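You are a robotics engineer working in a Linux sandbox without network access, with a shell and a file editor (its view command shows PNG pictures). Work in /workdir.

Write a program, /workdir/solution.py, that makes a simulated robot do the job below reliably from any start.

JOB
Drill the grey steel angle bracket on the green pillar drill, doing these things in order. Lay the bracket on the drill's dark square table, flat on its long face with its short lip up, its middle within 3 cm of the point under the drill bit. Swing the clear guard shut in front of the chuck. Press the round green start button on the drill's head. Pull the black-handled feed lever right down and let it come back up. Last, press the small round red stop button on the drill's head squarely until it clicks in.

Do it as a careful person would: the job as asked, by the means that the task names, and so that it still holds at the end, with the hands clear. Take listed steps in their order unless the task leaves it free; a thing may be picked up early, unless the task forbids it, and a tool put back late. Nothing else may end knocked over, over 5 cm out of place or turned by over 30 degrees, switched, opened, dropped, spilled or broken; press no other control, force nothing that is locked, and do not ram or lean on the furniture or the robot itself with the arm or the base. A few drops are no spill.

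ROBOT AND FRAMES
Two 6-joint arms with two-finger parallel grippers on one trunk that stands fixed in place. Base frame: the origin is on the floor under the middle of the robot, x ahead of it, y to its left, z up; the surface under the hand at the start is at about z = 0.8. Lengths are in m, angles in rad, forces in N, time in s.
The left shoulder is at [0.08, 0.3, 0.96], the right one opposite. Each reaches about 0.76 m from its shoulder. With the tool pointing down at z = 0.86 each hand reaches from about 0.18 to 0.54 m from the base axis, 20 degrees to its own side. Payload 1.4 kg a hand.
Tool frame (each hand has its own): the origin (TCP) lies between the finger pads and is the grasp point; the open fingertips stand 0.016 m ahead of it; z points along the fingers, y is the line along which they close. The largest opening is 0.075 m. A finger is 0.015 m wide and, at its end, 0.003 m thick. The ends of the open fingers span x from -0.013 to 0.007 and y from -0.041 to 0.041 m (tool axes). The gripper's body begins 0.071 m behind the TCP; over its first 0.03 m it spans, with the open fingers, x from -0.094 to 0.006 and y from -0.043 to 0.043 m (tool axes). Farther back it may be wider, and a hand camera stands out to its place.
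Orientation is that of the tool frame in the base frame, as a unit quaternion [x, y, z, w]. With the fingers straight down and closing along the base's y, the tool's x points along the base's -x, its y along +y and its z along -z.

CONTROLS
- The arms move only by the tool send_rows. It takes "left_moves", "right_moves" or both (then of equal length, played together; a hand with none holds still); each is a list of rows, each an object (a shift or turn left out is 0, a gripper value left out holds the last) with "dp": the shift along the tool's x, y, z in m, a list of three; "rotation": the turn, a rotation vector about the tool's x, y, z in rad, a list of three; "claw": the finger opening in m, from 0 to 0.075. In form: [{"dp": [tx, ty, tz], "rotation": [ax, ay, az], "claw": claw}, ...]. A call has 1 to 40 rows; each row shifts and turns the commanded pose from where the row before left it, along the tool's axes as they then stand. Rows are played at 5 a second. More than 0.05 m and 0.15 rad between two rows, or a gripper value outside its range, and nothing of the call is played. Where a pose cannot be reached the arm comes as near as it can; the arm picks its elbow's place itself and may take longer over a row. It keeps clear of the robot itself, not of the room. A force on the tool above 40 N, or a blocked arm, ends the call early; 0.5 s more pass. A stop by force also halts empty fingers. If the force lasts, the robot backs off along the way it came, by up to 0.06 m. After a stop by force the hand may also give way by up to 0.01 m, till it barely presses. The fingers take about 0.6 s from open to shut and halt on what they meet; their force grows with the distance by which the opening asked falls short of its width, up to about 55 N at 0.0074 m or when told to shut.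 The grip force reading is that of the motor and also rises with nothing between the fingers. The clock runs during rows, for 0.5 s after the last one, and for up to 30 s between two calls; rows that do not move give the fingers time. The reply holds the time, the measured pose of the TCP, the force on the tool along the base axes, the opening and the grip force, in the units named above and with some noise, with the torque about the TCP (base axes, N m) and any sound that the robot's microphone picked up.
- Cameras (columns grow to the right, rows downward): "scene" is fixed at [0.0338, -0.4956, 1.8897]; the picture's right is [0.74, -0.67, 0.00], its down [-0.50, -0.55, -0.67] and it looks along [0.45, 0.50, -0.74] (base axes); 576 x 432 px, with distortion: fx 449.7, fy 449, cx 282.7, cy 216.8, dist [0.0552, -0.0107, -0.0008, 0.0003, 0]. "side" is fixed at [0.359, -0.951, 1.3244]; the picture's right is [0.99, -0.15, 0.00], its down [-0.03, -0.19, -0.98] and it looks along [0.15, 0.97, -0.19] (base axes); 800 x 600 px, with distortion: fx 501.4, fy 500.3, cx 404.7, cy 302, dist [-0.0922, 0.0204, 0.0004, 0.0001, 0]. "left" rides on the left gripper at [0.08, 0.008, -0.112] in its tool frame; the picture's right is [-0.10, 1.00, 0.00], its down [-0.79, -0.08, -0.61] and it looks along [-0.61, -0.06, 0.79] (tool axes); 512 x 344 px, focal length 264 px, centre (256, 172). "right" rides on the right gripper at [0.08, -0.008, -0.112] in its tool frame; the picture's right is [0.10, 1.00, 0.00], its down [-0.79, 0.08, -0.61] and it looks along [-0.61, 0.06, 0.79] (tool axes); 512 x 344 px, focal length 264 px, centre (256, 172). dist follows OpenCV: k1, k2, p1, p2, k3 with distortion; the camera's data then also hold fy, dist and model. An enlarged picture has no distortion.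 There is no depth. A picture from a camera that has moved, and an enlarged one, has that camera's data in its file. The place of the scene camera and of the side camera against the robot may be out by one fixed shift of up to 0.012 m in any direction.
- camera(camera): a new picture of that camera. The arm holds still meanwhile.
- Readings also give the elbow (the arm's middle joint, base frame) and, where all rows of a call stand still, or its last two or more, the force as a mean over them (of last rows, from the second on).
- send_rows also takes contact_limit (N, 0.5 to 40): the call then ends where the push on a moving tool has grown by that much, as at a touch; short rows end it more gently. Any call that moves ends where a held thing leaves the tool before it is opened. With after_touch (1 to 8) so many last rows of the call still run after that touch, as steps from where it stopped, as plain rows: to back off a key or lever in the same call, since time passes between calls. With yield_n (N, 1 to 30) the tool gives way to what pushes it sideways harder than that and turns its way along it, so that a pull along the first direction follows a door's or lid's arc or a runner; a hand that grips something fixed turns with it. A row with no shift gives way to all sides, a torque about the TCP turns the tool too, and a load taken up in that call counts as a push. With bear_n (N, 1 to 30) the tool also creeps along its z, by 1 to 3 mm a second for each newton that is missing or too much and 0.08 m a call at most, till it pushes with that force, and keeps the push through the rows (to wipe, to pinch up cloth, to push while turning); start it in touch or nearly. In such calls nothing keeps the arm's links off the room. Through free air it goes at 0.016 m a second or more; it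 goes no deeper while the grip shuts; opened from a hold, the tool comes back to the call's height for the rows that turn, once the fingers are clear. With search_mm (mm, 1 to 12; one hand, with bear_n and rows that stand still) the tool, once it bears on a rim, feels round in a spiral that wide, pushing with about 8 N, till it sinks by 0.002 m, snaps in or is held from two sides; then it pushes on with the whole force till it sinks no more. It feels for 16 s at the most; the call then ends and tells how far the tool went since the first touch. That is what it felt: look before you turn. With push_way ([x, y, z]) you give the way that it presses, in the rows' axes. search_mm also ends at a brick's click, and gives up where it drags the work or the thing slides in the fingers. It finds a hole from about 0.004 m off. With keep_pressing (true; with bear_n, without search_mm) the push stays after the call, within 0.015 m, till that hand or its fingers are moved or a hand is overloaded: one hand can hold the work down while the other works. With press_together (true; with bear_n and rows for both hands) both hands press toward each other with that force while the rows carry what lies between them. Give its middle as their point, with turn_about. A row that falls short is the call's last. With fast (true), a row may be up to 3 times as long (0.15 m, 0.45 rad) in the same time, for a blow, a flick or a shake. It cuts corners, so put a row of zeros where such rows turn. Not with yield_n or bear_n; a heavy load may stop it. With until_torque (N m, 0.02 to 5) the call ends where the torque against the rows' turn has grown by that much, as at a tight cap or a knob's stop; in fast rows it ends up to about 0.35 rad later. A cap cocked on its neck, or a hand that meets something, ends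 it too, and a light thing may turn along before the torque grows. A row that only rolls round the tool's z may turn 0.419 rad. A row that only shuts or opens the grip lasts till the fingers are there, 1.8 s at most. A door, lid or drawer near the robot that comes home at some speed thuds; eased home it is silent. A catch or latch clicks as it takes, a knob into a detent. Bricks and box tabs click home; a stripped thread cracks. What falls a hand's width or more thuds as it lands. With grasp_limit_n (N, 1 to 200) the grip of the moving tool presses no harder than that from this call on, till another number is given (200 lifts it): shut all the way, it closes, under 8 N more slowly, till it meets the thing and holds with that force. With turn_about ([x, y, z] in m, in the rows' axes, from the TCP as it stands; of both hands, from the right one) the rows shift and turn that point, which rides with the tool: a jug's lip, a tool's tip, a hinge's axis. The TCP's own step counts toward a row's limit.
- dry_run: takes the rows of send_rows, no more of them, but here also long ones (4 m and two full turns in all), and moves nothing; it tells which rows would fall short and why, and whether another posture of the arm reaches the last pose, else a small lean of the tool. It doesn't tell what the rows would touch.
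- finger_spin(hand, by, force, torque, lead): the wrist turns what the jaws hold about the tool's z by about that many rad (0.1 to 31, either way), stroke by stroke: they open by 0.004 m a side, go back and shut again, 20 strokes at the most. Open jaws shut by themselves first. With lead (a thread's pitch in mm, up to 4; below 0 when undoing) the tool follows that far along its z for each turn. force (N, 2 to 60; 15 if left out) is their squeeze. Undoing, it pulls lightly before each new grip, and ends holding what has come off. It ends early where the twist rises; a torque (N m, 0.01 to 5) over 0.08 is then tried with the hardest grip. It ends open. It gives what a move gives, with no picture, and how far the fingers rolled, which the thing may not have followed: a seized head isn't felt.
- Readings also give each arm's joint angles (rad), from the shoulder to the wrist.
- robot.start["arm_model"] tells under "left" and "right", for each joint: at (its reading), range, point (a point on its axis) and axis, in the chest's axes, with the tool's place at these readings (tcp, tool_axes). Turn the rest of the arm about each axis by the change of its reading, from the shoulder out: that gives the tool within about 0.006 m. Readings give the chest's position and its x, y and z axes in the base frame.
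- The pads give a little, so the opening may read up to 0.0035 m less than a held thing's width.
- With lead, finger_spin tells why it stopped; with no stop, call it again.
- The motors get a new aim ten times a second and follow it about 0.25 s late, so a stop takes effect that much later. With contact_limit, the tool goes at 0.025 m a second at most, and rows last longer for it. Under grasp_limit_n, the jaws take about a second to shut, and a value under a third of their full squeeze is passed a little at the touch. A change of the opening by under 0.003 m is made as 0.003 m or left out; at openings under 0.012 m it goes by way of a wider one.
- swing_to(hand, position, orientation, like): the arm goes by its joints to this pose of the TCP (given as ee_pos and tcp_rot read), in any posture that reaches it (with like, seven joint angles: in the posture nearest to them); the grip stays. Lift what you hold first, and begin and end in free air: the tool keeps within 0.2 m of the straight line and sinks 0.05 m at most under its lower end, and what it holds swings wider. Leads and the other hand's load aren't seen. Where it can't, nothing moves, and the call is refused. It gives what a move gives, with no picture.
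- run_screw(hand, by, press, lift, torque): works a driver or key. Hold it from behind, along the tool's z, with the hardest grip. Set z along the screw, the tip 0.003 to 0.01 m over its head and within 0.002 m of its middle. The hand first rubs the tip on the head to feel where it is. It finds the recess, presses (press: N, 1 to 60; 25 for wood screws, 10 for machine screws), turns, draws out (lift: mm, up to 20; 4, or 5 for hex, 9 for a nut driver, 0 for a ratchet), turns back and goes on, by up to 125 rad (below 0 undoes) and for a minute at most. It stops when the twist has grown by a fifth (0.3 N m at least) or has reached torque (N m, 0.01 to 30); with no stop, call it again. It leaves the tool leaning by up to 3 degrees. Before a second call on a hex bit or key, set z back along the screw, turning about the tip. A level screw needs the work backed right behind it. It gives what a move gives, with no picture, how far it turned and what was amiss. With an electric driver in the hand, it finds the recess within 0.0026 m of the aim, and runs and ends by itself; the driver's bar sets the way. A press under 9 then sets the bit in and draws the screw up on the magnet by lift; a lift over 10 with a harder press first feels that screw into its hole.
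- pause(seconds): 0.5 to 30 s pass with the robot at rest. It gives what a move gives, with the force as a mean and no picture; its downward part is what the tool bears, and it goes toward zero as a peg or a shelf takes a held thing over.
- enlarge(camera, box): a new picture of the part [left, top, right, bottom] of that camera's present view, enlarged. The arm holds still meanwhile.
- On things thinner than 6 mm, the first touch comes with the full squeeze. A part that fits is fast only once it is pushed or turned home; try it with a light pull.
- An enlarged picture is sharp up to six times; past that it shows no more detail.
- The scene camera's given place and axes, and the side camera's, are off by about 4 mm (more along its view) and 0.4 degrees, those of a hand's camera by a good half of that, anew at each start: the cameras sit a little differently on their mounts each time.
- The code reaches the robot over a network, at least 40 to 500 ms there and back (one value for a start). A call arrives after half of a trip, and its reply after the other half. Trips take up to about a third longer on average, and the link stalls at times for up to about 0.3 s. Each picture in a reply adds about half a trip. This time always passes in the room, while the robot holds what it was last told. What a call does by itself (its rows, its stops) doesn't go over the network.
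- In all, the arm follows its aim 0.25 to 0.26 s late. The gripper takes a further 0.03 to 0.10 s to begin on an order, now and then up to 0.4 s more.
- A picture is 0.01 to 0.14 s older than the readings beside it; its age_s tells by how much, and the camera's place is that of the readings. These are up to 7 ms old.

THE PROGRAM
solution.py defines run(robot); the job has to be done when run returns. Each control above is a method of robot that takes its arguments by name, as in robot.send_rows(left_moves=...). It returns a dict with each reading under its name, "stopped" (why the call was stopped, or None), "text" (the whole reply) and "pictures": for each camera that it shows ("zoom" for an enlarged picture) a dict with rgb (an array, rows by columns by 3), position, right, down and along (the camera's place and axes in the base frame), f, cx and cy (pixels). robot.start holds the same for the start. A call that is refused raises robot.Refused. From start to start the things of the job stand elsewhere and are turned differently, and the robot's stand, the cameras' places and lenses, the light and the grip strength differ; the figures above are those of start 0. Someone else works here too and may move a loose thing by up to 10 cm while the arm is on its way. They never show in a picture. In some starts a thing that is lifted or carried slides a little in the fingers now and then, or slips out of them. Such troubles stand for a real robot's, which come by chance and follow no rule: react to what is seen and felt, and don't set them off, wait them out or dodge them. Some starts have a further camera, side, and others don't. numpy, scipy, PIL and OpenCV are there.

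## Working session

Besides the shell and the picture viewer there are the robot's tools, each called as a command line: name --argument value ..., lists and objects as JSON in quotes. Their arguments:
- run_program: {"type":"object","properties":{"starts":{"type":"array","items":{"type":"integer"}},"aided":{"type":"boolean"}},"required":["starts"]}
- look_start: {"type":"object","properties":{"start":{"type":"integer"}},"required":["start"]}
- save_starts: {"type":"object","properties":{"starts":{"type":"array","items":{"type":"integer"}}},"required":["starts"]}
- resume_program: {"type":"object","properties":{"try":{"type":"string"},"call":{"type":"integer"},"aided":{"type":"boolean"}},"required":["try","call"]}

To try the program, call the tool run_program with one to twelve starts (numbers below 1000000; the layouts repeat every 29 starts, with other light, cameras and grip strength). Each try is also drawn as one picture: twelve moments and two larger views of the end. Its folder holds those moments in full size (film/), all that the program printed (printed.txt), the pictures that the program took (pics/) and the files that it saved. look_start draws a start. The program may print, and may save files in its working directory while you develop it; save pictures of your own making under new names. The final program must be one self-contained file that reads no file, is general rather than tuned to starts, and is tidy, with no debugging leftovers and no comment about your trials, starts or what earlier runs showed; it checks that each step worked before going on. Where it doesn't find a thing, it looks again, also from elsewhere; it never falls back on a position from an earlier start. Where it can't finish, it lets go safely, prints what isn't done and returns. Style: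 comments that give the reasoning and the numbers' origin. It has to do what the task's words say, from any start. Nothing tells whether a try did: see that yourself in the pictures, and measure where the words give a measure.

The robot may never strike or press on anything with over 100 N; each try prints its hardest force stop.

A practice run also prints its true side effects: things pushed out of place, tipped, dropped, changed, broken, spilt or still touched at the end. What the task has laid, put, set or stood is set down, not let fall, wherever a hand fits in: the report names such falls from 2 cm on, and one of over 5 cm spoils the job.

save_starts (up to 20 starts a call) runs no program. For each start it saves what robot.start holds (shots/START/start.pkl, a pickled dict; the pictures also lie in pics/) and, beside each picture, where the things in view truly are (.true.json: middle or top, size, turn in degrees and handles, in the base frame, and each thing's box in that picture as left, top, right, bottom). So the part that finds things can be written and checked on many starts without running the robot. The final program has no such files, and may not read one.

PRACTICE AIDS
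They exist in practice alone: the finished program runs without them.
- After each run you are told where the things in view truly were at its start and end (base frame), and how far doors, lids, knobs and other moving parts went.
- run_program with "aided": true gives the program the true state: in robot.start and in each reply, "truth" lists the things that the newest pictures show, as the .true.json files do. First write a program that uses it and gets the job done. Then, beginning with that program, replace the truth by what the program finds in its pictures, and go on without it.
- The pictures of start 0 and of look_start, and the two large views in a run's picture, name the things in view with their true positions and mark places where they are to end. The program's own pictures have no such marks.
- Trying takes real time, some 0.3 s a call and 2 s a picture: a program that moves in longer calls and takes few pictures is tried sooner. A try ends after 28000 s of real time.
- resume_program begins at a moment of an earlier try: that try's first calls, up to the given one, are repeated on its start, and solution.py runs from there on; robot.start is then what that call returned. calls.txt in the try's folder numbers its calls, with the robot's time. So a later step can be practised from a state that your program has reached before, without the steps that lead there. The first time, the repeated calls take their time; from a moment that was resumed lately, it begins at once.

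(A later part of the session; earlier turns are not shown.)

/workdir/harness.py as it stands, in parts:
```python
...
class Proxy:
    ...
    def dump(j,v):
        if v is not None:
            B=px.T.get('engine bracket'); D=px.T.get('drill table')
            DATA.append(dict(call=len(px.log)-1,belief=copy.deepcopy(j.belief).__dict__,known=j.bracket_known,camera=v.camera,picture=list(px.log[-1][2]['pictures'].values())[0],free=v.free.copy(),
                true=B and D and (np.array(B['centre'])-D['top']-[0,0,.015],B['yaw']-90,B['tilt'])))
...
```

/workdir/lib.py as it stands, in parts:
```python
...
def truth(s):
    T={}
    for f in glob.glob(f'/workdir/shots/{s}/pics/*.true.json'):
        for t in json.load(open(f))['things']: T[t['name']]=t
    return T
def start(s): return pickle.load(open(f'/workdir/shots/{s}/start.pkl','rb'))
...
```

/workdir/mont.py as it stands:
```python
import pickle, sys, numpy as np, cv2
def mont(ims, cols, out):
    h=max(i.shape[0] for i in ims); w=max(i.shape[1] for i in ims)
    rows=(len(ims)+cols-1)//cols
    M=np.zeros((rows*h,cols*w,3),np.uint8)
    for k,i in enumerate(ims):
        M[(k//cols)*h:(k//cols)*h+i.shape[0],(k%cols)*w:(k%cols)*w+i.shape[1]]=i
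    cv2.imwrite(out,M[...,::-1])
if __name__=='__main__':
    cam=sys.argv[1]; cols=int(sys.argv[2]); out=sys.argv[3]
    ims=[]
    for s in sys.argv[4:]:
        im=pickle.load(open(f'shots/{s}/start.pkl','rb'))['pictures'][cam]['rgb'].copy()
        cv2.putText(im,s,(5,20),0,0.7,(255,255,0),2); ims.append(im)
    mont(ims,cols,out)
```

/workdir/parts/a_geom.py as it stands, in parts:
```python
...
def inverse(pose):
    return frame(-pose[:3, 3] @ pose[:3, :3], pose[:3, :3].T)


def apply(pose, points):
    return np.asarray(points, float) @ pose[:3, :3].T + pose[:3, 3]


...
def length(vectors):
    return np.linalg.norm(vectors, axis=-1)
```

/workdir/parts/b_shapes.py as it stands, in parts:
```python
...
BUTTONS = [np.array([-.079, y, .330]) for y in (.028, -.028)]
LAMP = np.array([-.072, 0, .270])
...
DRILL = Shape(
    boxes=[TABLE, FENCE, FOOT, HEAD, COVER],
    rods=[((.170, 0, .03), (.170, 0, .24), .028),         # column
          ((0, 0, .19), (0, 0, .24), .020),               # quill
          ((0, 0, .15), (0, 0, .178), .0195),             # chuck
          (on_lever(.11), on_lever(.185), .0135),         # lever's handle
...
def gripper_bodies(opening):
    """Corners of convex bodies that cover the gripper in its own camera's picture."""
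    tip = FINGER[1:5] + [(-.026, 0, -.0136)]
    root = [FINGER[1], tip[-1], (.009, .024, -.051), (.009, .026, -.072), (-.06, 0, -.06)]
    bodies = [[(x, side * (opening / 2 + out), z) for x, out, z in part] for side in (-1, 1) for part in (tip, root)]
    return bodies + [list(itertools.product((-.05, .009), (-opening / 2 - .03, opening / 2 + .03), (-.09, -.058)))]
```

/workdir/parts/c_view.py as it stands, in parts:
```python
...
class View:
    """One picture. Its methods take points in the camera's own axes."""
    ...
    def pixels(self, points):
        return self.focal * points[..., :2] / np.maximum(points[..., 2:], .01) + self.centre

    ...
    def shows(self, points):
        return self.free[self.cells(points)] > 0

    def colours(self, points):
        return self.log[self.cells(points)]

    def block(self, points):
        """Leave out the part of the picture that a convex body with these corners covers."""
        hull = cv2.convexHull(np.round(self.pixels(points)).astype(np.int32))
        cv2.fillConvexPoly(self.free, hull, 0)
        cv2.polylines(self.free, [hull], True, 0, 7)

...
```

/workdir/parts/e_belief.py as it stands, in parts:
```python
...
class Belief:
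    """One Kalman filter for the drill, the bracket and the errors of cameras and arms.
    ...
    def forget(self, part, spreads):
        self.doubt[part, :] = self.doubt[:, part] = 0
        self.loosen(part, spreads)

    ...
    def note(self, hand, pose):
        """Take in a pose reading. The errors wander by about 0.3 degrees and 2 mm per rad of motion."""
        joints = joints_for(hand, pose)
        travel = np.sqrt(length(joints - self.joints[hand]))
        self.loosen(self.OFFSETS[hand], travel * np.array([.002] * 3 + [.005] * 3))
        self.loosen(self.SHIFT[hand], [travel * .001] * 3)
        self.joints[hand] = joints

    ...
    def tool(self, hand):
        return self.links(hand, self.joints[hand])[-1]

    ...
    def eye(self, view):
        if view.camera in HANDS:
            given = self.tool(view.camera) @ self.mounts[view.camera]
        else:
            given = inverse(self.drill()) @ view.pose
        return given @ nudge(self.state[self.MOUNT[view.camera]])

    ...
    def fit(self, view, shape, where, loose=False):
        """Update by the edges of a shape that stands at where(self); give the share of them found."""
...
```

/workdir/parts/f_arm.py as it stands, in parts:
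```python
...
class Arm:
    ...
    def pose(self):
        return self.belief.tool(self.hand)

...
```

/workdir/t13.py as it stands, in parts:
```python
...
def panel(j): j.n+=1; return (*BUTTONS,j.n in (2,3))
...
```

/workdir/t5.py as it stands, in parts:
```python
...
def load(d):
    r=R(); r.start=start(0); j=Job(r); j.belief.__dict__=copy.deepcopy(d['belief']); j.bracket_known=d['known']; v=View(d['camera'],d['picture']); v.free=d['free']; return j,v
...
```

run_program --starts '[51012,51013,51014,51015,51016,51017,51018,51019,51020,51021,51022,51023]'

```text
start 51012: the program ran to its end; ended at 414 s after 206 calls; force stops 0; side effects: none; picture: runs/059_start51012/film.png
truly, at the start (base frame, m): engine bracket middle [0.671, -0.176, 0.815], turned 90.0 degrees; drill table top [0.7, 0.0, 0.92], turned -90.0 degrees; chuck guard middle [0.683, 0.117, 1.076], turned to 90.0 degrees (shut 0.0, open 100.0); pillar drill start button middle [0.626, 0.028, 1.25], slid to -0.0 (shut 0.0, open 0.004); drill feed lever middle [0.641, -0.089, 1.305], turned to -0.0 degrees (shut 0.0, open 100.0); pillar drill stop button middle [0.626, -0.028, 1.25], slid to -0.0 (shut 0.0, open 0.004); hand tools drawer middle [0.653, -0.2, 0.659], slid to 0.0 (shut 0.0, open 0.359); pressed parts bin middle [0.72, 0.57, 0.84], turned -90.0 degrees
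truly, at the end (base frame, m): engine bracket middle [0.693, 0.001, 0.935], turned 90.0 degrees; drill table top [0.7, 0.0, 0.92], turned -90.0 degrees; chuck guard middle [0.664, 0.014, 1.076], turned to 0.0 degrees (shut 0.0, open 100.0); pillar drill start button middle [0.626, 0.028, 1.25], slid to -0.0 (shut 0.0, open 0.004); drill feed lever middle [0.641, -0.089, 1.305], turned to -0.0 degrees (shut 0.0, open 100.0); pillar drill stop button middle [0.626, -0.028, 1.25], slid to -0.0 (shut 0.0, open 0.004); wire wheel start button middle [0.631, -0.61, 0.86], slid to -0.0 (shut 0.0, open 0.004)
truly, parts that move: chuck guard turns from 0 (shut) to 100 (open) degrees: 90 at the start, 0 to 90 on the way, 0 at the end; pillar drill start button slides from 0 (shut) to 4 (open) mm: -0 at the start, -0 to 4 on the way, -0 at the end; drill feed lever turns from 0 (shut) to 100 (open) degrees: -0 at the start, -0 to 80.1 on the way, -0 at the end; pillar drill stop button slides from 0 (shut) to 4 (open) mm: -0 at the start, -0 to 4 on the way, -0 at the end; hand tools drawer slides from 0 (shut) to 359 (open) mm: 0 at the start, 0 to 0 on the way, 0 at the end; drill chuck turns from 0 (shut) to 360 (open) degrees: 0 at the start, 0 to 417275 on the way, 417275 at the end; drill quill slides from 0 (shut) to 80 (open) mm: -0 at the start, -0 to 64.1 on the way, -0 at the end; wire wheel start button slides from 0 (shut) to 4 (open) mm: -0 at the start, -0 to -0 on the way, -0 at the end
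The bracket is drilled and the drill is stopped.

start 51013: the program ran to its end; ended at 233 s after 148 calls; force stops 0; side effects: none; picture: runs/059_start51013/film.png
truly, at the start (base frame, m): engine bracket middle [0.532, -0.088, 0.815], turned 90.0 degrees; drill table top [0.7, 0.0, 0.92], turned -90.0 degrees; chuck guard middle [0.683, 0.117, 1.076], turned to 90.0 degrees (shut 0.0, open 100.0); pillar drill start button middle [0.626, 0.028, 1.25], slid to -0.0 (shut 0.0, open 0.004); drill feed lever middle [0.641, -0.089, 1.305], turned to -0.0 degrees (shut 0.0, open 100.0); pillar drill stop button middle [0.626, -0.028, 1.25], slid to -0.0 (shut 0.0, open 0.004); hand tools drawer middle [0.653, -0.2, 0.659], slid to 0.0 (shut 0.0, open 0.359); wire wheel start button middle [0.631, -0.61, 0.86], slid to -0.0 (shut 0.0, open 0.004); pressed parts bin middle [0.72, 0.57, 0.84], turned -90.0 degrees
truly, at the end (base frame, m): engine bracket middle [0.691, 0.003, 0.935], turned 90.0 degrees; drill table top [0.7, 0.0, 0.92], turned -90.0 degrees; chuck guard middle [0.664, 0.014, 1.076], turned to -0.0 degrees (shut 0.0, open 100.0); pillar drill start button middle [0.626, 0.028, 1.25], slid to -0.0 (shut 0.0, open 0.004); drill feed lever middle [0.641, -0.089, 1.305], turned to -0.0 degrees (shut 0.0, open 100.0); pillar drill stop button middle [0.626, -0.028, 1.25], slid to -0.0 (shut 0.0, open 0.004); wire wheel start button middle [0.631, -0.61, 0.86], slid to -0.0 (shut 0.0, open 0.004)
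truly, parts that move: chuck guard turns from 0 (shut) to 100 (open) degrees: 90 at the start, -0 to 90 on the way, -0 at the end; pillar drill start button slides from 0 (shut) to 4 (open) mm: -0 at the start, -0 to 4 on the way, -0 at the end; drill feed lever turns from 0 (shut) to 100 (open) degrees: -0 at the start, -0 to 80.1 on the way, -0 at the end; pillar drill stop button slides from 0 (shut) to 4 (open) mm: -0 at the start, -0 to 4 on the way, -0 at the end; hand tools drawer slides from 0 (shut) to 359 (open) mm: 0 at the start, 0 to 0 on the way, 0 at the end; wire wheel start button slides from 0 (shut) to 4 (open) mm: -0 at the start, -0 to -0 on the way, -0 at the end; drill chuck turns from 0 (shut) to 360 (open) degrees: 0 at the start, 0 to 302379 on the way, 302379 at the end; drill quill slides from 0 (shut) to 80 (open) mm: -0 at the start, -0 to 64.1 on the way, -0 at the end
The bracket is drilled and the drill is stopped.

start 51014: the program ran to its end; ended at 410 s after 245 calls; force stops 0; side effects: none; picture: runs/059_start51014/film.png
truly, at the start (base frame, m): engine bracket middle [0.754, -0.18, 0.815], turned 90.0 degrees; drill table top [0.65, 0.05, 0.92], turned -90.0 degrees; chuck guard middle [0.633, 0.167, 1.076], turned to 90.0 degrees (shut 0.0, open 100.0); pillar drill start button middle [0.576, 0.078, 1.25], slid to -0.0 (shut 0.0, open 0.004); drill feed lever middle [0.591, -0.039, 1.305], turned to -0.0 degrees (shut 0.0, open 100.0); pillar drill stop button middle [0.576, 0.022, 1.25], slid to -0.0 (shut 0.0, open 0.004); hand tools drawer middle [0.603, -0.15, 0.659], slid to 0.0 (shut 0.0, open 0.359); drill chuck middle [0.65, 0.05, 1.069], turned to 0.0 degrees (shut 0.0, open 360.0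); pressed parts bin middle [0.67, 0.62, 0.84], turned -90.0 degrees; drill quill middle [0.65, 0.05, 1.143], slid to -0.0 (shut 0.0, open 0.08)
truly, at the end (base frame, m): engine bracket middle [0.642, 0.054, 0.935], turned 91.0 degrees; drill table top [0.65, 0.05, 0.92], turned -90.0 degrees; chuck guard middle [0.614, 0.064, 1.076], turned to -0.0 degrees (shut 0.0, open 100.0); pillar drill start button middle [0.576, 0.078, 1.25], slid to -0.0 (shut 0.0, open 0.004); drill feed lever middle [0.591, -0.039, 1.305], turned to -0.0 degrees (shut 0.0, open 100.0); pillar drill stop button middle [0.576, 0.022, 1.25], slid to -0.0 (shut 0.0, open 0.004)
truly, parts that move: chuck guard turns from 0 (shut) to 100 (open) degrees: 90 at the start, -0 to 90 on the way, -0 at the end; pillar drill start button slides from 0 (shut) to 4 (open) mm: -0 at the start, -0 to 4 on the way, -0 at the end; drill feed lever turns from 0 (shut) to 100 (open) degrees: -0 at the start, -0 to 80.1 on the way, -0 at the end; pillar drill stop button slides from 0 (shut) to 4 (open) mm: -0 at the start, -0 to 4 on the way, -0 at the end; hand tools drawer slides from 0 (shut) to 359 (open) mm: 0 at the start, 0 to 0 on the way, 0 at the end; drill chuck turns from 0 (shut) to 360 (open) degrees: 0 at the start, 0 to 354222 on the way, 354222 at the end; drill quill slides from 0 (shut) to 80 (open) mm: -0 at the start, -0 to 64.1 on the way, -0 at the end; wire wheel start button slides from 0 (shut) to 4 (open) mm: -0 at the start, -0 to -0 on the way, -0 at the end
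The bracket is drilled and the drill is stopped.

start 51015: the program ran to its end; ended at 391 s after 211 calls; force stops 0; side effects: none; picture: runs/059_start51015/film.png
truly, at the start (base frame, m): engine bracket middle [0.654, -0.258, 0.815], turned 90.0 degrees; drill table top [0.65, 0.05, 0.92], turned -90.0 degrees; chuck guard middle [0.633, 0.167, 1.076], turned to 90.0 degrees (shut 0.0, open 100.0); pillar drill start button middle [0.576, 0.078, 1.25], slid to -0.0 (shut 0.0, open 0.004); drill feed lever middle [0.591, -0.039, 1.305], turned to -0.0 degrees (shut 0.0, open 100.0); pillar drill stop button middle [0.576, 0.022, 1.25], slid to -0.0 (shut 0.0, open 0.004); hand tools drawer middle [0.603, -0.15, 0.659], slid to 0.0 (shut 0.0, open 0.359); drill chuck middle [0.65, 0.05, 1.069], turned to 0.0 degrees (shut 0.0, open 360.0); pressed parts bin middle [0.67, 0.62, 0.84], turned -90.0 degrees; drill quill middle [0.65, 0.05, 1.143], slid to -0.0 (shut 0.0, open 0.08)
truly, at the end (base frame, m): engine bracket middle [0.643, 0.049, 0.935], turned 90.0 degrees; drill table top [0.65, 0.05, 0.92], turned -90.0 degrees; chuck guard middle [0.614, 0.064, 1.076], turned to 0.0 degrees (shut 0.0, open 100.0); pillar drill start button middle [0.576, 0.078, 1.25], slid to -0.0 (shut 0.0, open 0.004); drill feed lever middle [0.591, -0.039, 1.305], turned to -0.0 degrees (shut 0.0, open 100.0); pillar drill stop button middle [0.576, 0.022, 1.25], slid to -0.0 (shut 0.0, open 0.004); wire wheel start button middle [0.581, -0.56, 0.86], slid to -0.0 (shut 0.0, open 0.004); wire wheel stop button middle [0.581, -0.615, 0.86], slid to -0.0 (shut 0.0, open 0.004)
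truly, parts that move: chuck guard turns from 0 (shut) to 100 (open) degrees: 90 at the start, 0 to 90 on the way, 0 at the end; pillar drill start button slides from 0 (shut) to 4 (open) mm: -0 at the start, -0 to 4 on the way, -0 at the end; drill feed lever turns from 0 (shut) to 100 (open) degrees: -0 at the start, -0 to 80.1 on the way, -0 at the end; pillar drill stop button slides from 0 (shut) to 4 (open) mm: -0 at the start, -0 to 4 on the way, -0 at the end; hand tools drawer slides from 0 (shut) to 359 (open) mm: 0 at the start, 0 to 0 on the way, 0 at the end; drill chuck turns from 0 (shut) to 360 (open) degrees: 0 at the start, 0 to 392507 on the way, 392507 at the end; drill quill slides from 0 (shut) to 80 (open) mm: -0 at the start, -0 to 64.1 on the way, -0 at the end; wire wheel start button slides from 0 (shut) to 4 (open) mm: -0 at the start, -0 to -0 on the way, -0 at the end
Trying again: the right hand was stopped: stopped in row 5 (right hand): the held thing left the tool; the commanded pose is now the measured one
The bracket is drilled and the drill is stopped.

start 51016: the program ran to its end; ended at 307 s after 177 calls; force stops 0; side effects: none; picture: runs/059_start51016/film.png
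truly, at the start (base frame, m): engine bracket middle [0.607, -0.167, 0.815], turned 90.0 degrees; drill table top [0.65, 0.05, 0.92], turned -90.0 degrees; chuck guard middle [0.633, 0.167, 1.076], turned to 90.0 degrees (shut 0.0, open 100.0); pillar drill start button middle [0.576, 0.078, 1.25], slid to -0.0 (shut 0.0, open 0.004); drill feed lever middle [0.591, -0.039, 1.305], turned to -0.0 degrees (shut 0.0, open 100.0); pillar drill stop button middle [0.576, 0.022, 1.25], slid to -0.0 (shut 0.0, open 0.004); hand tools drawer middle [0.603, -0.15, 0.659], slid to 0.0 (shut 0.0, open 0.359); drill chuck middle [0.65, 0.05, 1.069], turned to 0.0 degrees (shut 0.0, open 360.0); pressed parts bin middle [0.67, 0.62, 0.84], turned -90.0 degrees; drill quill middle [0.65, 0.05, 1.143], slid to -0.0 (shut 0.0, open 0.08)
truly, at the end (base frame, m): engine bracket middle [0.641, 0.052, 0.935], turned 90.0 degrees; drill table top [0.65, 0.05, 0.92], turned -90.0 degrees; chuck guard middle [0.614, 0.064, 1.076], turned to -0.0 degrees (shut 0.0, open 100.0); pillar drill start button middle [0.576, 0.078, 1.25], slid to -0.0 (shut 0.0, open 0.004); drill feed lever middle [0.591, -0.039, 1.305], turned to -0.0 degrees (shut 0.0, open 100.0); pillar drill stop button middle [0.576, 0.022, 1.25], slid to -0.0 (shut 0.0, open 0.004); wire wheel start button middle [0.581, -0.56, 0.86], slid to -0.0 (shut 0.0, open 0.004); wire wheel stop button middle [0.581, -0.615, 0.86], slid to -0.0 (shut 0.0, open 0.004)
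truly, parts that move: chuck guard turns from 0 (shut) to 100 (open) degrees: 90 at the start, -0 to 90 on the way, -0 at the end; pillar drill start button slides from 0 (shut) to 4 (open) mm: -0 at the start, -0 to 4 on the way, -0 at the end; drill feed lever turns from 0 (shut) to 100 (open) degrees: -0 at the start, -0 to 80.1 on the way, -0 at the end; pillar drill stop button slides from 0 (shut) to 4 (open) mm: -0 at the start, -0 to 4 on the way, -0 at the end; hand tools drawer slides from 0 (shut) to 359 (open) mm: 0 at the start, 0 to 0 on the way, 0 at the end; drill chuck turns from 0 (shut) to 360 (open) degrees: 0 at the start, 0 to 349532 on the way, 349532 at the end; drill quill slides from 0 (shut) to 80 (open) mm: -0 at the start, -0 to 64.1 on the way, -0 at the end; wire wheel start button slides from 0 (shut) to 4 (open) mm: -0 at the start, -0 to -0 on the way, -0 at the end
The bracket is drilled and the drill is stopped.

start 51017: the program ran to its end; ended at 300 s after 180 calls; force stops 0; side effects: none; picture: runs/059_start51017/film.png
truly, at the start (base frame, m): engine bracket middle [0.569, -0.295, 0.815], turned 90.0 degrees; drill table top [0.65, -0.05, 0.92], turned -90.0 degrees; chuck guard middle [0.633, 0.067, 1.076], turned to 90.0 degrees (shut 0.0, open 100.0); pillar drill start button middle [0.576, -0.022, 1.25], slid to -0.0 (shut 0.0, open 0.004); drill feed lever middle [0.591, -0.139, 1.305], turned to -0.0 degrees (shut 0.0, open 100.0); pillar drill stop button middle [0.576, -0.078, 1.25], slid to -0.0 (shut 0.0, open 0.004); wire wheel start button middle [0.581, -0.66, 0.86], slid to -0.0 (shut 0.0, open 0.004); wire wheel stop button middle [0.581, -0.715, 0.86], slid to -0.0 (shut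 0.0, open 0.004); pressed parts bin middle [0.67, 0.52, 0.84], turned -90.0 degrees; eccentric shaft middle [0.474, -0.97, 0.842], turned 90.0 degrees
truly, at the end (base frame, m): engine bracket middle [0.642, -0.048, 0.935], turned 91.0 degrees; drill table top [0.65, -0.05, 0.92], turned -90.0 degrees; chuck guard middle [0.614, -0.036, 1.076], turned to -0.0 degrees (shut 0.0, open 100.0); pillar drill start button middle [0.576, -0.022, 1.25], slid to -0.0 (shut 0.0, open 0.004); drill feed lever middle [0.591, -0.139, 1.305], turned to -0.0 degrees (shut 0.0, open 100.0); pillar drill stop button middle [0.576, -0.078, 1.25], slid to -0.0 (shut 0.0, open 0.004); wire wheel start button middle [0.581, -0.66, 0.86], slid to -0.0 (shut 0.0, open 0.004)
truly, parts that move: chuck guard turns from 0 (shut) to 100 (open) degrees: 90 at the start, -0 to 90 on the way, -0 at the end; pillar drill start button slides from 0 (shut) to 4 (open) mm: -0 at the start, -0 to 4 on the way, -0 at the end; drill feed lever turns from 0 (shut) to 100 (open) degrees: -0 at the start, -0 to 80.1 on the way, -0 at the end; pillar drill stop button slides from 0 (shut) to 4 (open) mm: -0 at the start, -0 to 4 on the way, -0 at the end; wire wheel start button slides from 0 (shut) to 4 (open) mm: -0 at the start, -0 to -0 on the way, -0 at the end; wire wheel stop button slides from 0 (shut) to 4 (open) mm: -0 at the start, -0 to -0 on the way, -0 at the end; drill chuck turns from 0 (shut) to 360 (open) degrees: 0 at the start, 0 to 328862 on the way, 328862 at the end; drill quill slides from 0 (shut) to 80 (open) mm: -0 at the start, -0 to 64.1 on the way, -0 at the end
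The bracket is drilled and the drill is stopped.

start 51018: the program ran to its end; ended at 351 s after 226 calls; force stops 0; side effects: none; picture: runs/059_start51018/film.png
truly, at the start (base frame, m): engine bracket middle [0.499, -0.345, 0.815], turned 90.0 degrees; drill table top [0.65, -0.05, 0.92], turned -90.0 degrees; chuck guard middle [0.633, 0.067, 1.076], turned to 90.0 degrees (shut 0.0, open 100.0); pillar drill start button middle [0.576, -0.022, 1.25], slid to -0.0 (shut 0.0, open 0.004); drill feed lever middle [0.591, -0.139, 1.305], turned to -0.0 degrees (shut 0.0, open 100.0); pillar drill stop button middle [0.576, -0.078, 1.25], slid to -0.0 (shut 0.0, open 0.004); wire wheel start button middle [0.581, -0.66, 0.86], slid to -0.0 (shut 0.0, open 0.004); wire wheel stop button middle [0.581, -0.715, 0.86], slid to -0.0 (shut 0.0, open 0.004); pressed parts bin middle [0.67, 0.52, 0.84], turned -90.0 degrees
truly, at the end (base frame, m): engine bracket middle [0.644, -0.044, 0.935], turned 90.0 degrees; drill table top [0.65, -0.05, 0.92], turned -90.0 degrees; chuck guard middle [0.614, -0.036, 1.076], turned to -0.0 degrees (shut 0.0, open 100.0); pillar drill start button middle [0.576, -0.022, 1.25], slid to -0.0 (shut 0.0, open 0.004); drill feed lever middle [0.591, -0.139, 1.305], turned to -0.0 degrees (shut 0.0, open 100.0); pillar drill stop button middle [0.576, -0.078, 1.25], slid to -0.0 (shut 0.0, open 0.004); wire wheel start button middle [0.581, -0.66, 0.86], slid to -0.0 (shut 0.0, open 0.004); wire wheel stop button middle [0.581, -0.715, 0.86], slid to -0.0 (shut 0.0, open 0.004)
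truly, parts that move: chuck guard turns from 0 (shut) to 100 (open) degrees: 90 at the start, -0 to 90 on the way, -0 at the end; pillar drill start button slides from 0 (shut) to 4 (open) mm: -0 at the start, -0 to 4 on the way, -0 at the end; drill feed lever turns from 0 (shut) to 100 (open) degrees: -0 at the start, -0 to -0 on the way, -0 at the end; pillar drill stop button slides from 0 (shut) to 4 (open) mm: -0 at the start, -0 to 4 on the way, -0 at the end; wire wheel start button slides from 0 (shut) to 4 (open) mm: -0 at the start, -0 to -0 on the way, -0 at the end; wire wheel stop button slides from 0 (shut) to 4 (open) mm: -0 at the start, -0 to -0 on the way, -0 at the end; drill chuck turns from 0 (shut) to 360 (open) degrees: 0 at the start, 0 to 317549 on the way, 317549 at the end; drill quill slides from 0 (shut) to 80 (open) mm: -0 at the start, -0 to -0 on the way, -0 at the end
Trying again: the right hand was stopped: stopped in row 4 (right hand): the held thing left the tool; the commanded pose is now the measured one
Trying again: the right hand was stopped: stopped in row 5 (right hand): the held thing left the tool; the commanded pose is now the measured one
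Trying again: the lamp shows that the drill has not started
Trying again: the lamp shows that the drill has not started
Trying again: the lamp shows that the drill has not started
Giving up: the lamp shows that the drill has not started
Not done: start the drill; pull the feed lever; stop the drill; take the hands away

start 51019: the program ran to its end; ended at 271 s after 176 calls; force stops 0; side effects: none; picture: runs/059_start51019/film.png
truly, at the start (base frame, m): engine bracket middle [0.694, -0.336, 0.815], turned 90.0 degrees; drill table top [0.65, 0.0, 0.92], turned -90.0 degrees; chuck guard middle [0.633, 0.117, 1.076], turned to 90.0 degrees (shut 0.0, open 100.0); pillar drill start button middle [0.576, 0.028, 1.25], slid to -0.0 (shut 0.0, open 0.004); drill feed lever middle [0.591, -0.089, 1.305], turned to -0.0 degrees (shut 0.0, open 100.0); pillar drill stop button middle [0.576, -0.028, 1.25], slid to -0.0 (shut 0.0, open 0.004); hand tools drawer middle [0.603, -0.2, 0.659], slid to 0.0 (shut 0.0, open 0.359); wire wheel start button middle [0.581, -0.61, 0.86], slid to -0.0 (shut 0.0, open 0.004); pressed parts bin middle [0.67, 0.57, 0.84], turned -90.0 degrees; drill chuck middle [0.65, 0.0, 1.069], turned to 0.0 degrees (shut 0.0, open 360.0)
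truly, at the end (base frame, m): engine bracket middle [0.642, 0.003, 0.935], turned 90.0 degrees; drill table top [0.65, 0.0, 0.92], turned -90.0 degrees; chuck guard middle [0.614, 0.014, 1.076], turned to -0.0 degrees (shut 0.0, open 100.0); pillar drill start button middle [0.576, 0.028, 1.25], slid to -0.0 (shut 0.0, open 0.004); drill feed lever middle [0.591, -0.089, 1.305], turned to -0.0 degrees (shut 0.0, open 100.0); pillar drill stop button middle [0.576, -0.028, 1.25], slid to -0.0 (shut 0.0, open 0.004); wire wheel start button middle [0.581, -0.61, 0.86], slid to -0.0 (shut 0.0, open 0.004)
truly, parts that move: chuck guard turns from 0 (shut) to 100 (open) degrees: 90 at the start, -0 to 90 on the way, -0 at the end; pillar drill start button slides from 0 (shut) to 4 (open) mm: -0 at the start, -0 to 4 on the way, -0 at the end; drill feed lever turns from 0 (shut) to 100 (open) degrees: -0 at the start, -0 to 80.1 on the way, -0 at the end; pillar drill stop button slides from 0 (shut) to 4 (open) mm: -0 at the start, -0 to 4 on the way, -0 at the end; hand tools drawer slides from 0 (shut) to 359 (open) mm: 0 at the start, 0 to 0 on the way, 0 at the end; wire wheel start button slides from 0 (shut) to 4 (open) mm: -0 at the start, -0 to -0 on the way, -0 at the end; drill chuck turns from 0 (shut) to 360 (open) degrees: 0 at the start, 0 to 300263 on the way, 300263 at the end; drill quill slides from 0 (shut) to 80 (open) mm: -0 at the start, -0 to 64.1 on the way, -0 at the end
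The bracket is drilled and the drill is stopped.

start 51020: the program ran to its end; ended at 304 s after 183 calls; force stops 0; side effects: none; picture: runs/059_start51020/film.png
truly, at the start (base frame, m): engine bracket middle [0.554, -0.177, 0.815], turned 90.0 degrees; drill table top [0.65, 0.05, 0.92], turned -90.0 degrees; chuck guard middle [0.633, 0.167, 1.076], turned to 90.0 degrees (shut 0.0, open 100.0); pillar drill start button middle [0.576, 0.078, 1.25], slid to -0.0 (shut 0.0, open 0.004); drill feed lever middle [0.591, -0.039, 1.305], turned to -0.0 degrees (shut 0.0, open 100.0); pillar drill stop button middle [0.576, 0.022, 1.25], slid to -0.0 (shut 0.0, open 0.004); hand tools drawer middle [0.603, -0.15, 0.659], slid to 0.0 (shut 0.0, open 0.359); drill chuck middle [0.65, 0.05, 1.069], turned to 0.0 degrees (shut 0.0, open 360.0); pressed parts bin middle [0.67, 0.62, 0.84], turned -90.0 degrees; drill quill middle [0.65, 0.05, 1.143], slid to -0.0 (shut 0.0, open 0.08)
truly, at the end (base frame, m): engine bracket middle [0.639, 0.052, 0.935], turned 90.0 degrees; drill table top [0.65, 0.05, 0.92], turned -90.0 degrees; chuck guard middle [0.614, 0.064, 1.076], turned to -0.0 degrees (shut 0.0, open 100.0); pillar drill start button middle [0.576, 0.078, 1.25], slid to -0.0 (shut 0.0, open 0.004); drill feed lever middle [0.591, -0.039, 1.305], turned to -0.0 degrees (shut 0.0, open 100.0); pillar drill stop button middle [0.576, 0.022, 1.25], slid to -0.0 (shut 0.0, open 0.004); wire wheel start button middle [0.581, -0.56, 0.86], slid to -0.0 (shut 0.0, open 0.004); wire wheel stop button middle [0.581, -0.615, 0.86], slid to -0.0 (shut 0.0, open 0.004)
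truly, parts that move: chuck guard turns from 0 (shut) to 100 (open) degrees: 90 at the start, -0 to 90 on the way, -0 at the end; pillar drill start button slides from 0 (shut) to 4 (open) mm: -0 at the start, -0 to 4 on the way, -0 at the end; drill feed lever turns from 0 (shut) to 100 (open) degrees: -0 at the start, -0 to 80.1 on the way, -0 at the end; pillar drill stop button slides from 0 (shut) to 4 (open) mm: -0 at the start, -0 to 4 on the way, -0 at the end; hand tools drawer slides from 0 (shut) to 359 (open) mm: 0 at the start, 0 to 0 on the way, 0 at the end; drill chuck turns from 0 (shut) to 360 (open) degrees: 0 at the start, 0 to 336671 on the way, 336671 at the end; drill quill slides from 0 (shut) to 80 (open) mm: -0 at the start, -0 to 64.1 on the way, -0 at the end; wire wheel start button slides from 0 (shut) to 4 (open) mm: -0 at the start, -0 to -0 on the way, -0 at the end
The bracket is drilled and the drill is stopped.

start 51021: the program ran to its end; ended at 250 s after 149 calls; force stops 0; side effects: none; picture: runs/059_start51021/film.png
truly, at the start (base frame, m): engine bracket middle [0.436, -0.257, 0.815], turned 90.0 degrees; drill table top [0.65, 0.0, 0.92], turned -90.0 degrees; chuck guard middle [0.633, 0.117, 1.076], turned to 90.0 degrees (shut 0.0, open 100.0); pillar drill start button middle [0.576, 0.028, 1.25], slid to -0.0 (shut 0.0, open 0.004); drill feed lever middle [0.591, -0.089, 1.305], turned to -0.0 degrees (shut 0.0, open 100.0); pillar drill stop button middle [0.576, -0.028, 1.25], slid to -0.0 (shut 0.0, open 0.004); hand tools drawer middle [0.603, -0.2, 0.659], slid to 0.0 (shut 0.0, open 0.359); pressed parts bin middle [0.67, 0.57, 0.84], turned -90.0 degrees; wire wheel stop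 button middle [0.581, -0.665, 0.86], slid to -0.0 (shut 0.0, open 0.004); drill chuck middle [0.65, 0.0, 1.069], turned to 0.0 degrees (shut 0.0, open 360.0)
truly, at the end (base frame, m): engine bracket middle [0.64, 0.001, 0.935], turned 90.0 degrees; drill table top [0.65, 0.0, 0.92], turned -90.0 degrees; chuck guard middle [0.614, 0.014, 1.076], turned to 0.0 degrees (shut 0.0, open 100.0); pillar drill start button middle [0.576, 0.028, 1.25], slid to -0.0 (shut 0.0, open 0.004); drill feed lever middle [0.591, -0.089, 1.305], turned to -0.0 degrees (shut 0.0, open 100.0); pillar drill stop button middle [0.576, -0.028, 1.25], slid to -0.0 (shut 0.0, open 0.004); wire wheel start button middle [0.581, -0.61, 0.86], slid to -0.0 (shut 0.0, open 0.004); wire wheel stop button middle [0.581, -0.665, 0.86], slid to -0.0 (shut 0.0, open 0.004)
truly, parts that move: chuck guard turns from 0 (shut) to 100 (open) degrees: 90 at the start, 0 to 90 on the way, 0 at the end; pillar drill start button slides from 0 (shut) to 4 (open) mm: -0 at the start, -0 to 4 on the way, -0 at the end; drill feed lever turns from 0 (shut) to 100 (open) degrees: -0 at the start, -0 to 80.1 on the way, -0 at the end; pillar drill stop button slides from 0 (shut) to 4 (open) mm: -0 at the start, -0 to 4 on the way, -0 at the end; hand tools drawer slides from 0 (shut) to 359 (open) mm: 0 at the start, 0 to 0 on the way, 0 at the end; wire wheel stop button slides from 0 (shut) to 4 (open) mm: -0 at the start, -0 to -0 on the way, -0 at the end; drill chuck turns from 0 (shut) to 360 (open) degrees: 0 at the start, 0 to 321302 on the way, 321302 at the end; drill quill slides from 0 (shut) to 80 (open) mm: -0 at the start, -0 to 64.1 on the way, -0 at the end
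The bracket is drilled and the drill is stopped.

start 51022: the program ran to its end; ended at 376 s after 182 calls; force stops 0; side effects: none; picture: runs/059_start51022/film.png
truly, at the start (base frame, m): engine bracket middle [0.671, -0.208, 0.815], turned 90.0 degrees; drill table top [0.7, 0.0, 0.92], turned -90.0 degrees; chuck guard middle [0.683, 0.117, 1.076], turned to 90.0 degrees (shut 0.0, open 100.0); pillar drill start button middle [0.626, 0.028, 1.25], slid to -0.0 (shut 0.0, open 0.004); drill feed lever middle [0.641, -0.089, 1.305], turned to -0.0 degrees (shut 0.0, open 100.0); pillar drill stop button middle [0.626, -0.028, 1.25], slid to -0.0 (shut 0.0, open 0.004); hand tools drawer middle [0.653, -0.2, 0.659], slid to 0.0 (shut 0.0, open 0.359); pressed parts bin middle [0.72, 0.57, 0.84], turned -90.0 degrees
truly, at the end (base frame, m): engine bracket middle [0.692, 0.0, 0.935], turned 90.0 degrees; drill table top [0.7, 0.0, 0.92], turned -90.0 degrees; chuck guard middle [0.664, 0.014, 1.076], turned to 0.0 degrees (shut 0.0, open 100.0); pillar drill start button middle [0.626, 0.028, 1.25], slid to -0.0 (shut 0.0, open 0.004); drill feed lever middle [0.641, -0.089, 1.305], turned to -0.0 degrees (shut 0.0, open 100.0); pillar drill stop button middle [0.626, -0.028, 1.25], slid to -0.0 (shut 0.0, open 0.004); wire wheel start button middle [0.631, -0.61, 0.86], slid to -0.0 (shut 0.0, open 0.004)
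truly, parts that move: chuck guard turns from 0 (shut) to 100 (open) degrees: 90 at the start, 0 to 90 on the way, 0 at the end; pillar drill start button slides from 0 (shut) to 4 (open) mm: -0 at the start, -0 to 4 on the way, -0 at the end; drill feed lever turns from 0 (shut) to 100 (open) degrees: -0 at the start, -0 to 80.1 on the way, -0 at the end; pillar drill stop button slides from 0 (shut) to 4 (open) mm: -0 at the start, -0 to 4 on the way, -0 at the end; hand tools drawer slides from 0 (shut) to 359 (open) mm: 0 at the start, 0 to 0 on the way, 0 at the end; drill chuck turns from 0 (shut) to 360 (open) degrees: 0 at the start, 0 to 397562 on the way, 397562 at the end; drill quill slides from 0 (shut) to 80 (open) mm: -0 at the start, -0 to 64 on the way, -0 at the end; wire wheel start button slides from 0 (shut) to 4 (open) mm: -0 at the start, -0 to -0 on the way, -0 at the end
The bracket is drilled and the drill is stopped.

start 51023: the program ran to its end; ended at 396 s after 238 calls; force stops 0; side effects: none; picture: runs/059_start51023/film.png
truly, at the start (base frame, m): engine bracket middle [0.642, -0.172, 0.815], turned 90.0 degrees; drill table top [0.7, 0.0, 0.92], turned -90.0 degrees; chuck guard middle [0.683, 0.117, 1.076], turned to 90.0 degrees (shut 0.0, open 100.0); pillar drill start button middle [0.626, 0.028, 1.25], slid to -0.0 (shut 0.0, open 0.004); drill feed lever middle [0.641, -0.089, 1.305], turned to -0.0 degrees (shut 0.0, open 100.0); pillar drill stop button middle [0.626, -0.028, 1.25], slid to -0.0 (shut 0.0, open 0.004); hand tools drawer middle [0.653, -0.2, 0.659], slid to 0.0 (shut 0.0, open 0.359); pressed parts bin middle [0.72, 0.57, 0.84], turned -90.0 degrees
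truly, at the end (base frame, m): engine bracket middle [0.693, 0.0, 0.935], turned 89.0 degrees; drill table top [0.7, 0.0, 0.92], turned -90.0 degrees; chuck guard middle [0.664, 0.014, 1.076], turned to 0.0 degrees (shut 0.0, open 100.0); pillar drill start button middle [0.626, 0.028, 1.25], slid to -0.0 (shut 0.0, open 0.004); drill feed lever middle [0.641, -0.089, 1.305], turned to -0.0 degrees (shut 0.0, open 100.0); pillar drill stop button middle [0.626, -0.028, 1.25], slid to -0.0 (shut 0.0, open 0.004)
truly, parts that move: chuck guard turns from 0 (shut) to 100 (open) degrees: 90 at the start, 0 to 90 on the way, 0 at the end; pillar drill start button slides from 0 (shut) to 4 (open) mm: -0 at the start, -0 to 4 on the way, -0 at the end; drill feed lever turns from 0 (shut) to 100 (open) degrees: -0 at the start, -0 to 80.1 on the way, -0 at the end; pillar drill stop button slides from 0 (shut) to 4 (open) mm: -0 at the start, -0 to 4 on the way, -0 at the end; hand tools drawer slides from 0 (shut) to 359 (open) mm: 0 at the start, 0 to 0 on the way, 0 at the end; drill chuck turns from 0 (shut) to 360 (open) degrees: 0 at the start, 0 to 330285 on the way, 330285 at the end; drill quill slides from 0 (shut) to 80 (open) mm: -0 at the start, -0 to 64.1 on the way, -0 at the end
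The bracket is drilled and the drill is stopped.
```

```bash
cd /workdir && ls runs/059_start51018/pics | grep png | tr '\n' ' '; grep -c . runs/059_start51018/calls.txt; grep camera runs/059_start51018/calls.txt | tail -18 | tr '\n' ';'
```

```text
000_left.png 000_right.png 000_scene.png 000_side.png 009_zoom.png 012_right.png 014_right.png 017_right.png 038_right.png 040_right.png 043_right.png 045_right.png 065_right.png 068_right.png 070_right.png 087_right.png 106_right.png 108_right.png 130_right.png 134_left.png 138_left.png 158_left.png 162_right.png 165_right.png 169_right.png 183_right.png 188_right.png 191_right.png 201_right.png 207_right.png 210_right.png 221_right.png 226_right.png 230_right.png 239_right.png 245_right.png 248_right.png 262_right.png 226
112 187.1 s camera;130 216.2 s camera;133 226.6 s camera;136 231.3 s camera;139 235.0 s camera;152 251.6 s camera;157 257.7 s camera;160 261.4 s camera;169 273.9 s camera;174 280.0 s camera;177 283.8 s camera;187 297.4 s camera;192 303.6 s camera;195 307.3 s camera;204 319.6 s camera;209 325.7 s camera;212 329.3 s camera;225 345.5 s camera;
```

View /workdir/runs/059_start51018/film.png

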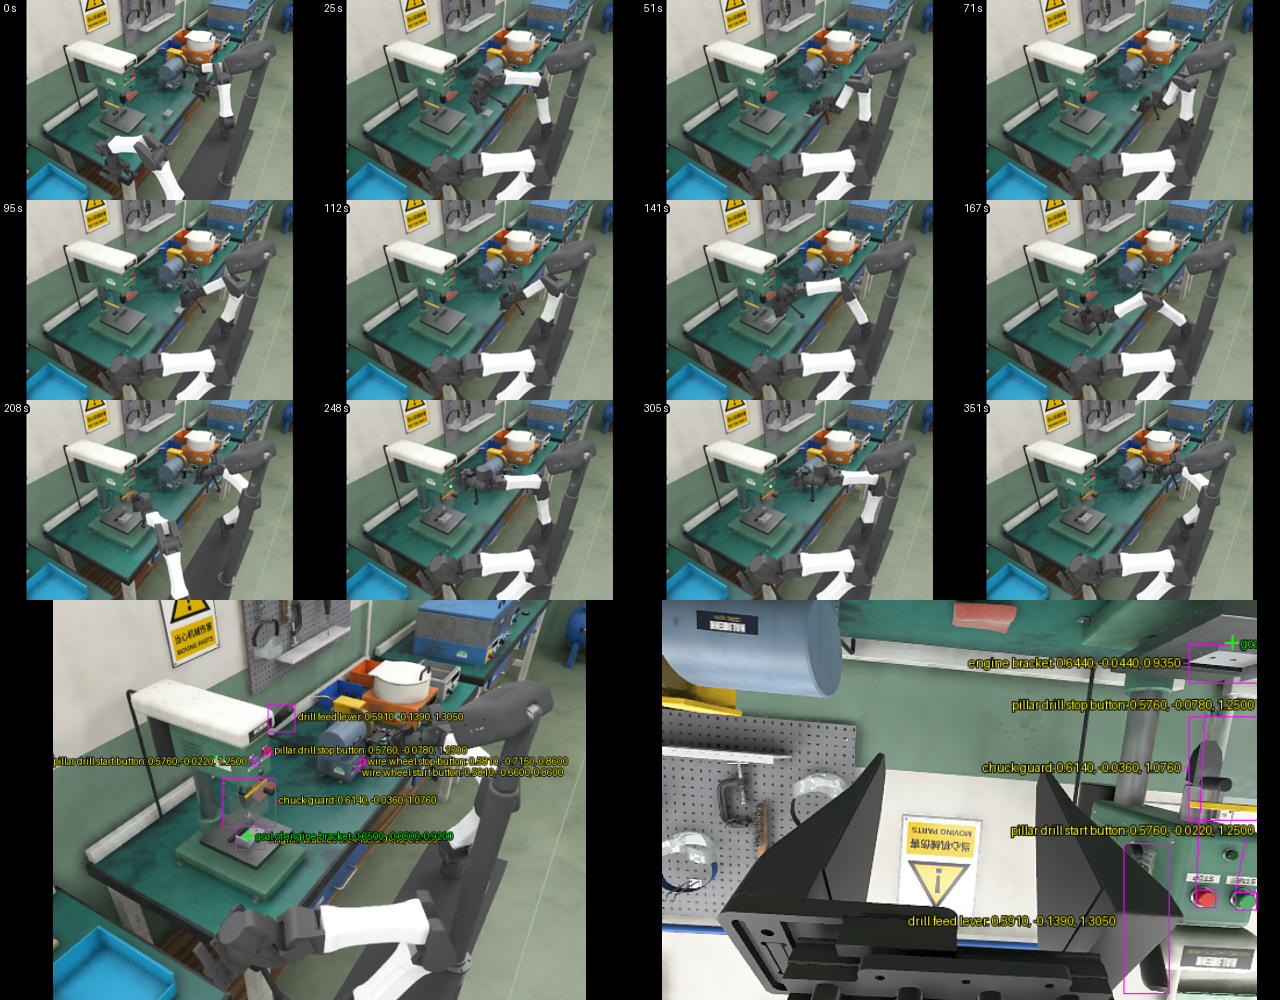

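```bash
cd /workdir && python3 - <<'EOF'
import cv2,numpy as np
ims=[]
for n in (165,183,201,221,239,262):
    im=cv2.imread(f'runs/059_start51018/pics/{n}_right.png')[::-1,::-1].copy()
    cv2.putText(im,str(n),(5,20),0,.7,(0,255,255),2); ims.append(im)
cv2.imwrite('v/panel.png',np.vstack([np.hstack(ims[:3]),np.hstack(ims[3:])]))
EOF
```

```text
(no output)
```

View /workdir/v/panel.png

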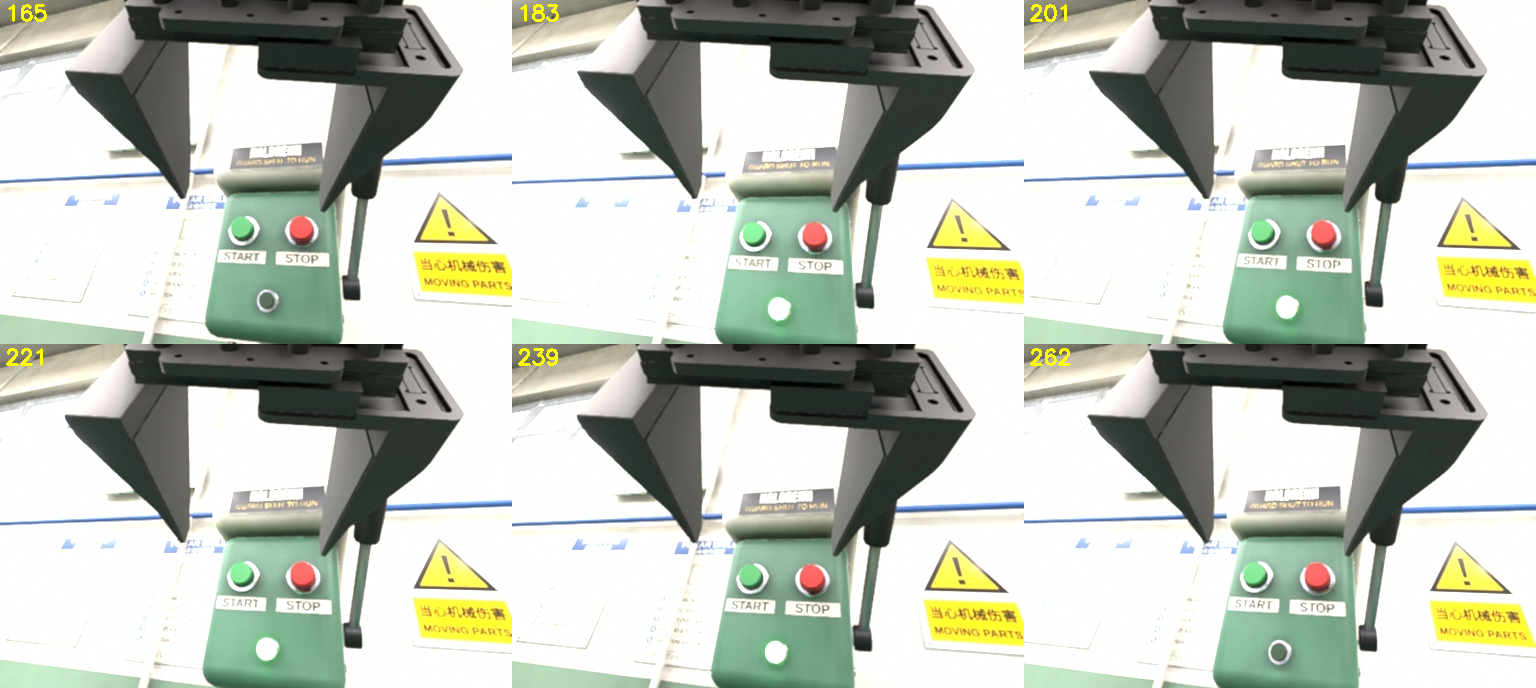

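```bash
cd /workdir && cat runs/059_start51018/pics/183_right.json; echo; ls shots | wc -l; ls shots | sort -n | tr '\n' ' '; cat lib.py | head -40; du -sh runs; df -h /workdir | tail -1
```

```text
{"position": [0.3454, -0.0964, 1.1723], "right": [-0.2369, 0.9701, -0.0528], "down": [-0.5721, -0.0953, 0.8146], "along": [0.7853, 0.2231, 0.5775], "f": 264.1, "cx": 256.0, "cy": 172.0, "age_s": 0.031}
41
0 1 2 3 4 5 6 7 8 9 10 11 12 13 14 15 16 17 18 19 20 21 22 23 24 25 26 27 28 29 30 31 32 33 34 35 36 37 38 39 2908 import pickle,sys,glob,json,time
for f in sorted(glob.glob('/workdir/parts/[a-y]_*.py')): exec(compile(open(f).read(),f,'exec'))
from mont import mont
np.set_printoptions(precision=4,suppress=True,linewidth=170)
def truth(s):
    T={}
    for f in glob.glob(f'/workdir/shots/{s}/pics/*.true.json'):
        for t in json.load(open(f))['things']: T[t['name']]=t
    return T
def start(s): return pickle.load(open(f'/workdir/shots/{s}/start.pkl','rb'))
def draw(b,view,things,z=1,gamma=.7):
    im=cv2.resize((255*(view.rgb/255.)**gamma*(.75+.25*view.free[...,None])).astype(np.uint8),None,fx=z,fy=z,interpolation=cv2.INTER_CUBIC)
    for sh,pose in things:
        P=inverse(b.eye(view))@pose; pts=apply(P,sh.edges(inverse(P)[:3,3],5/view.focal)[0])
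        for u in view.pixels(pts[view.shows(pts)]): cv2.circle(im,tuple(np.round((u+.5)*z-.5).astype(int)),1,(255,0,255) if sh is DRILL else (255,255,0),-1 )
    return im
4.7G	runs
/dev/vda        252G  6.3G   75G   8% /
```

```bash
cd /workdir && cat > t27.py <<'EOF'
from lib import *
from PIL import Image
import os,re
rows=[]
for d in sorted(glob.glob('runs/0[3-9]*_start*')):
    s=int(d.split('start')[1]); lay=s%29
    top=np.array(truth(lay)['drill table']['top']); st=start(lay)
    for f in sorted(glob.glob(d+'/pics/*_right.json')+glob.glob(d+'/pics/*_left.json')):
        j=json.load(open(f)); hand='right' if 'right' in os.path.basename(f) else 'left'
        p=np.array(j['position'])-top
        if not (p[2]>.15 and j['along'][2]>.2): continue
        j['rgb']=np.array(Image.open(f[:-5]+'.png').convert('RGB'))
        v=View(hand,j)
        c=apply(inverse(v.pose),top+(-.079,0,.31))
        u=v.pixels(c)
        if not(.2<length(c)<.34 and abs(u[0]-256)<70 and 20<u[1]<170): continue
        b=Belief(st); b.state[:3]=top; b.forget(b.DRILL,[.002,.002,.002,.003])
        b.note(hand,v.pose@inverse(b.mounts[hand]))
        for body in gripper_bodies(.075): v.block(apply(inverse(b.eye(v))@b.tool(hand),body))
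        q=b.fit(v,DRILL,lambda b:np.eye(4))
        def patch(point):
            square = [(0, y, z) for y in (-.003, 0, .003) for z in (-.003, 0, .003)]
            spots = apply(inverse(b.eye(v)), point + square)
            return np.median(v.colours(spots), axis=0) if v.shows(spots).mean() > .6 else None
        cs=[patch(x) for x in (*BUTTONS,LAMP,LAMP+(.007,.022,0))]
        if q<.5 or any(x is None for x in cs): continue
        rows.append((f,q,np.array(cs)))
pickle.dump(rows,open('t27.pkl','wb'))
d=np.array([(r[2][2]-r[2][3]).mean() for r in rows]); g=np.array([(r[2][0]-r[2][1])@(-1,1,0) for r in rows])
print(len(rows)); print(np.histogram(d,np.arange(-1.6,2.6,.1))); print('green',np.sort(g)[:10])
for r,x in zip(rows,d):
    if -.25<x<.7: print(r[0],round(r[1],2),round(x,2),(np.exp(r[2][2:])-15).round().ravel())
EOF
OMP_NUM_THREADS=1 timeout 570 python3 t27.py
```

```text
410
(array([  0,   0,   0,   0,   0,   0,   0,   0,   0,   0,  19, 150,  32,   1,   0,   0,   0,   0,   0,   1,   7,   0,   6,  32, 121,  39,   2,   0,   0,   0,   0,   0,
         0,   0,   0,   0,   0,   0,   0,   0,   0]), array([-1.6, -1.5, -1.4, -1.3, -1.2, -1.1, -1. , -0.9, -0.8, -0.7, -0.6, -0.5, -0.4, -0.3, -0.2, -0.1,  0. ,  0.1,  0.2,  0.3,  0.4,  0.5,  0.6,  0.7,  0.8,  0.9,  1. ,
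        1.1,  1.2,  1.3,  1.4,  1.5,  1.6,  1.7,  1.8,  1.9,  2. ,  2.1,  2.2,  2.3,  2.4,  2.5]))
green [1.2184 1.2237 1.2347 1.2432 1.2445 1.2486 1.2504 1.2505 1.2571 1.2606]
runs/037_start141/pics/143_right.json 0.92 0.67 [255. 254. 255. 102. 149. 122.]
runs/040_start176/pics/160_right.json 0.85 0.69 [255. 255. 255. 100. 147. 120.]
runs/046_start2908/pics/134_right.json 0.86 0.68 [255. 255. 255. 104. 146. 117.]
runs/046_start2908/pics/193_right.json 0.88 0.68 [255. 255. 255. 104. 147. 118.]
runs/052_start727985/pics/245_left.json 0.9 0.69 [255. 255. 255. 102. 147. 114.]
runs/058_start144/pics/266_left.json 0.88 0.66 [255. 255. 255. 104. 153. 121.]
runs/059_start51018/pics/183_right.json 0.74 0.39 [255. 255. 255. 144. 200. 164.]
runs/059_start51018/pics/188_right.json 0.72 0.42 [255. 255. 255. 139. 194. 158.]
runs/059_start51018/pics/201_right.json 0.78 0.44 [255. 255. 255. 135. 189. 154.]
runs/059_start51018/pics/207_right.json 0.8 0.5 [255. 255. 255. 127. 179. 146.]
runs/059_start51018/pics/221_right.json 0.73 0.41 [255. 254. 255. 141. 196. 161.]
runs/059_start51018/pics/226_right.json 0.73 0.44 [255. 255. 255. 136. 189. 156.]
runs/059_start51018/pics/239_right.json 0.8 0.49 [255. 255. 255. 128. 178. 146.]
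runs/059_start51018/pics/245_right.json 0.7 0.41 [255. 255. 255. 141. 196. 161.]
```

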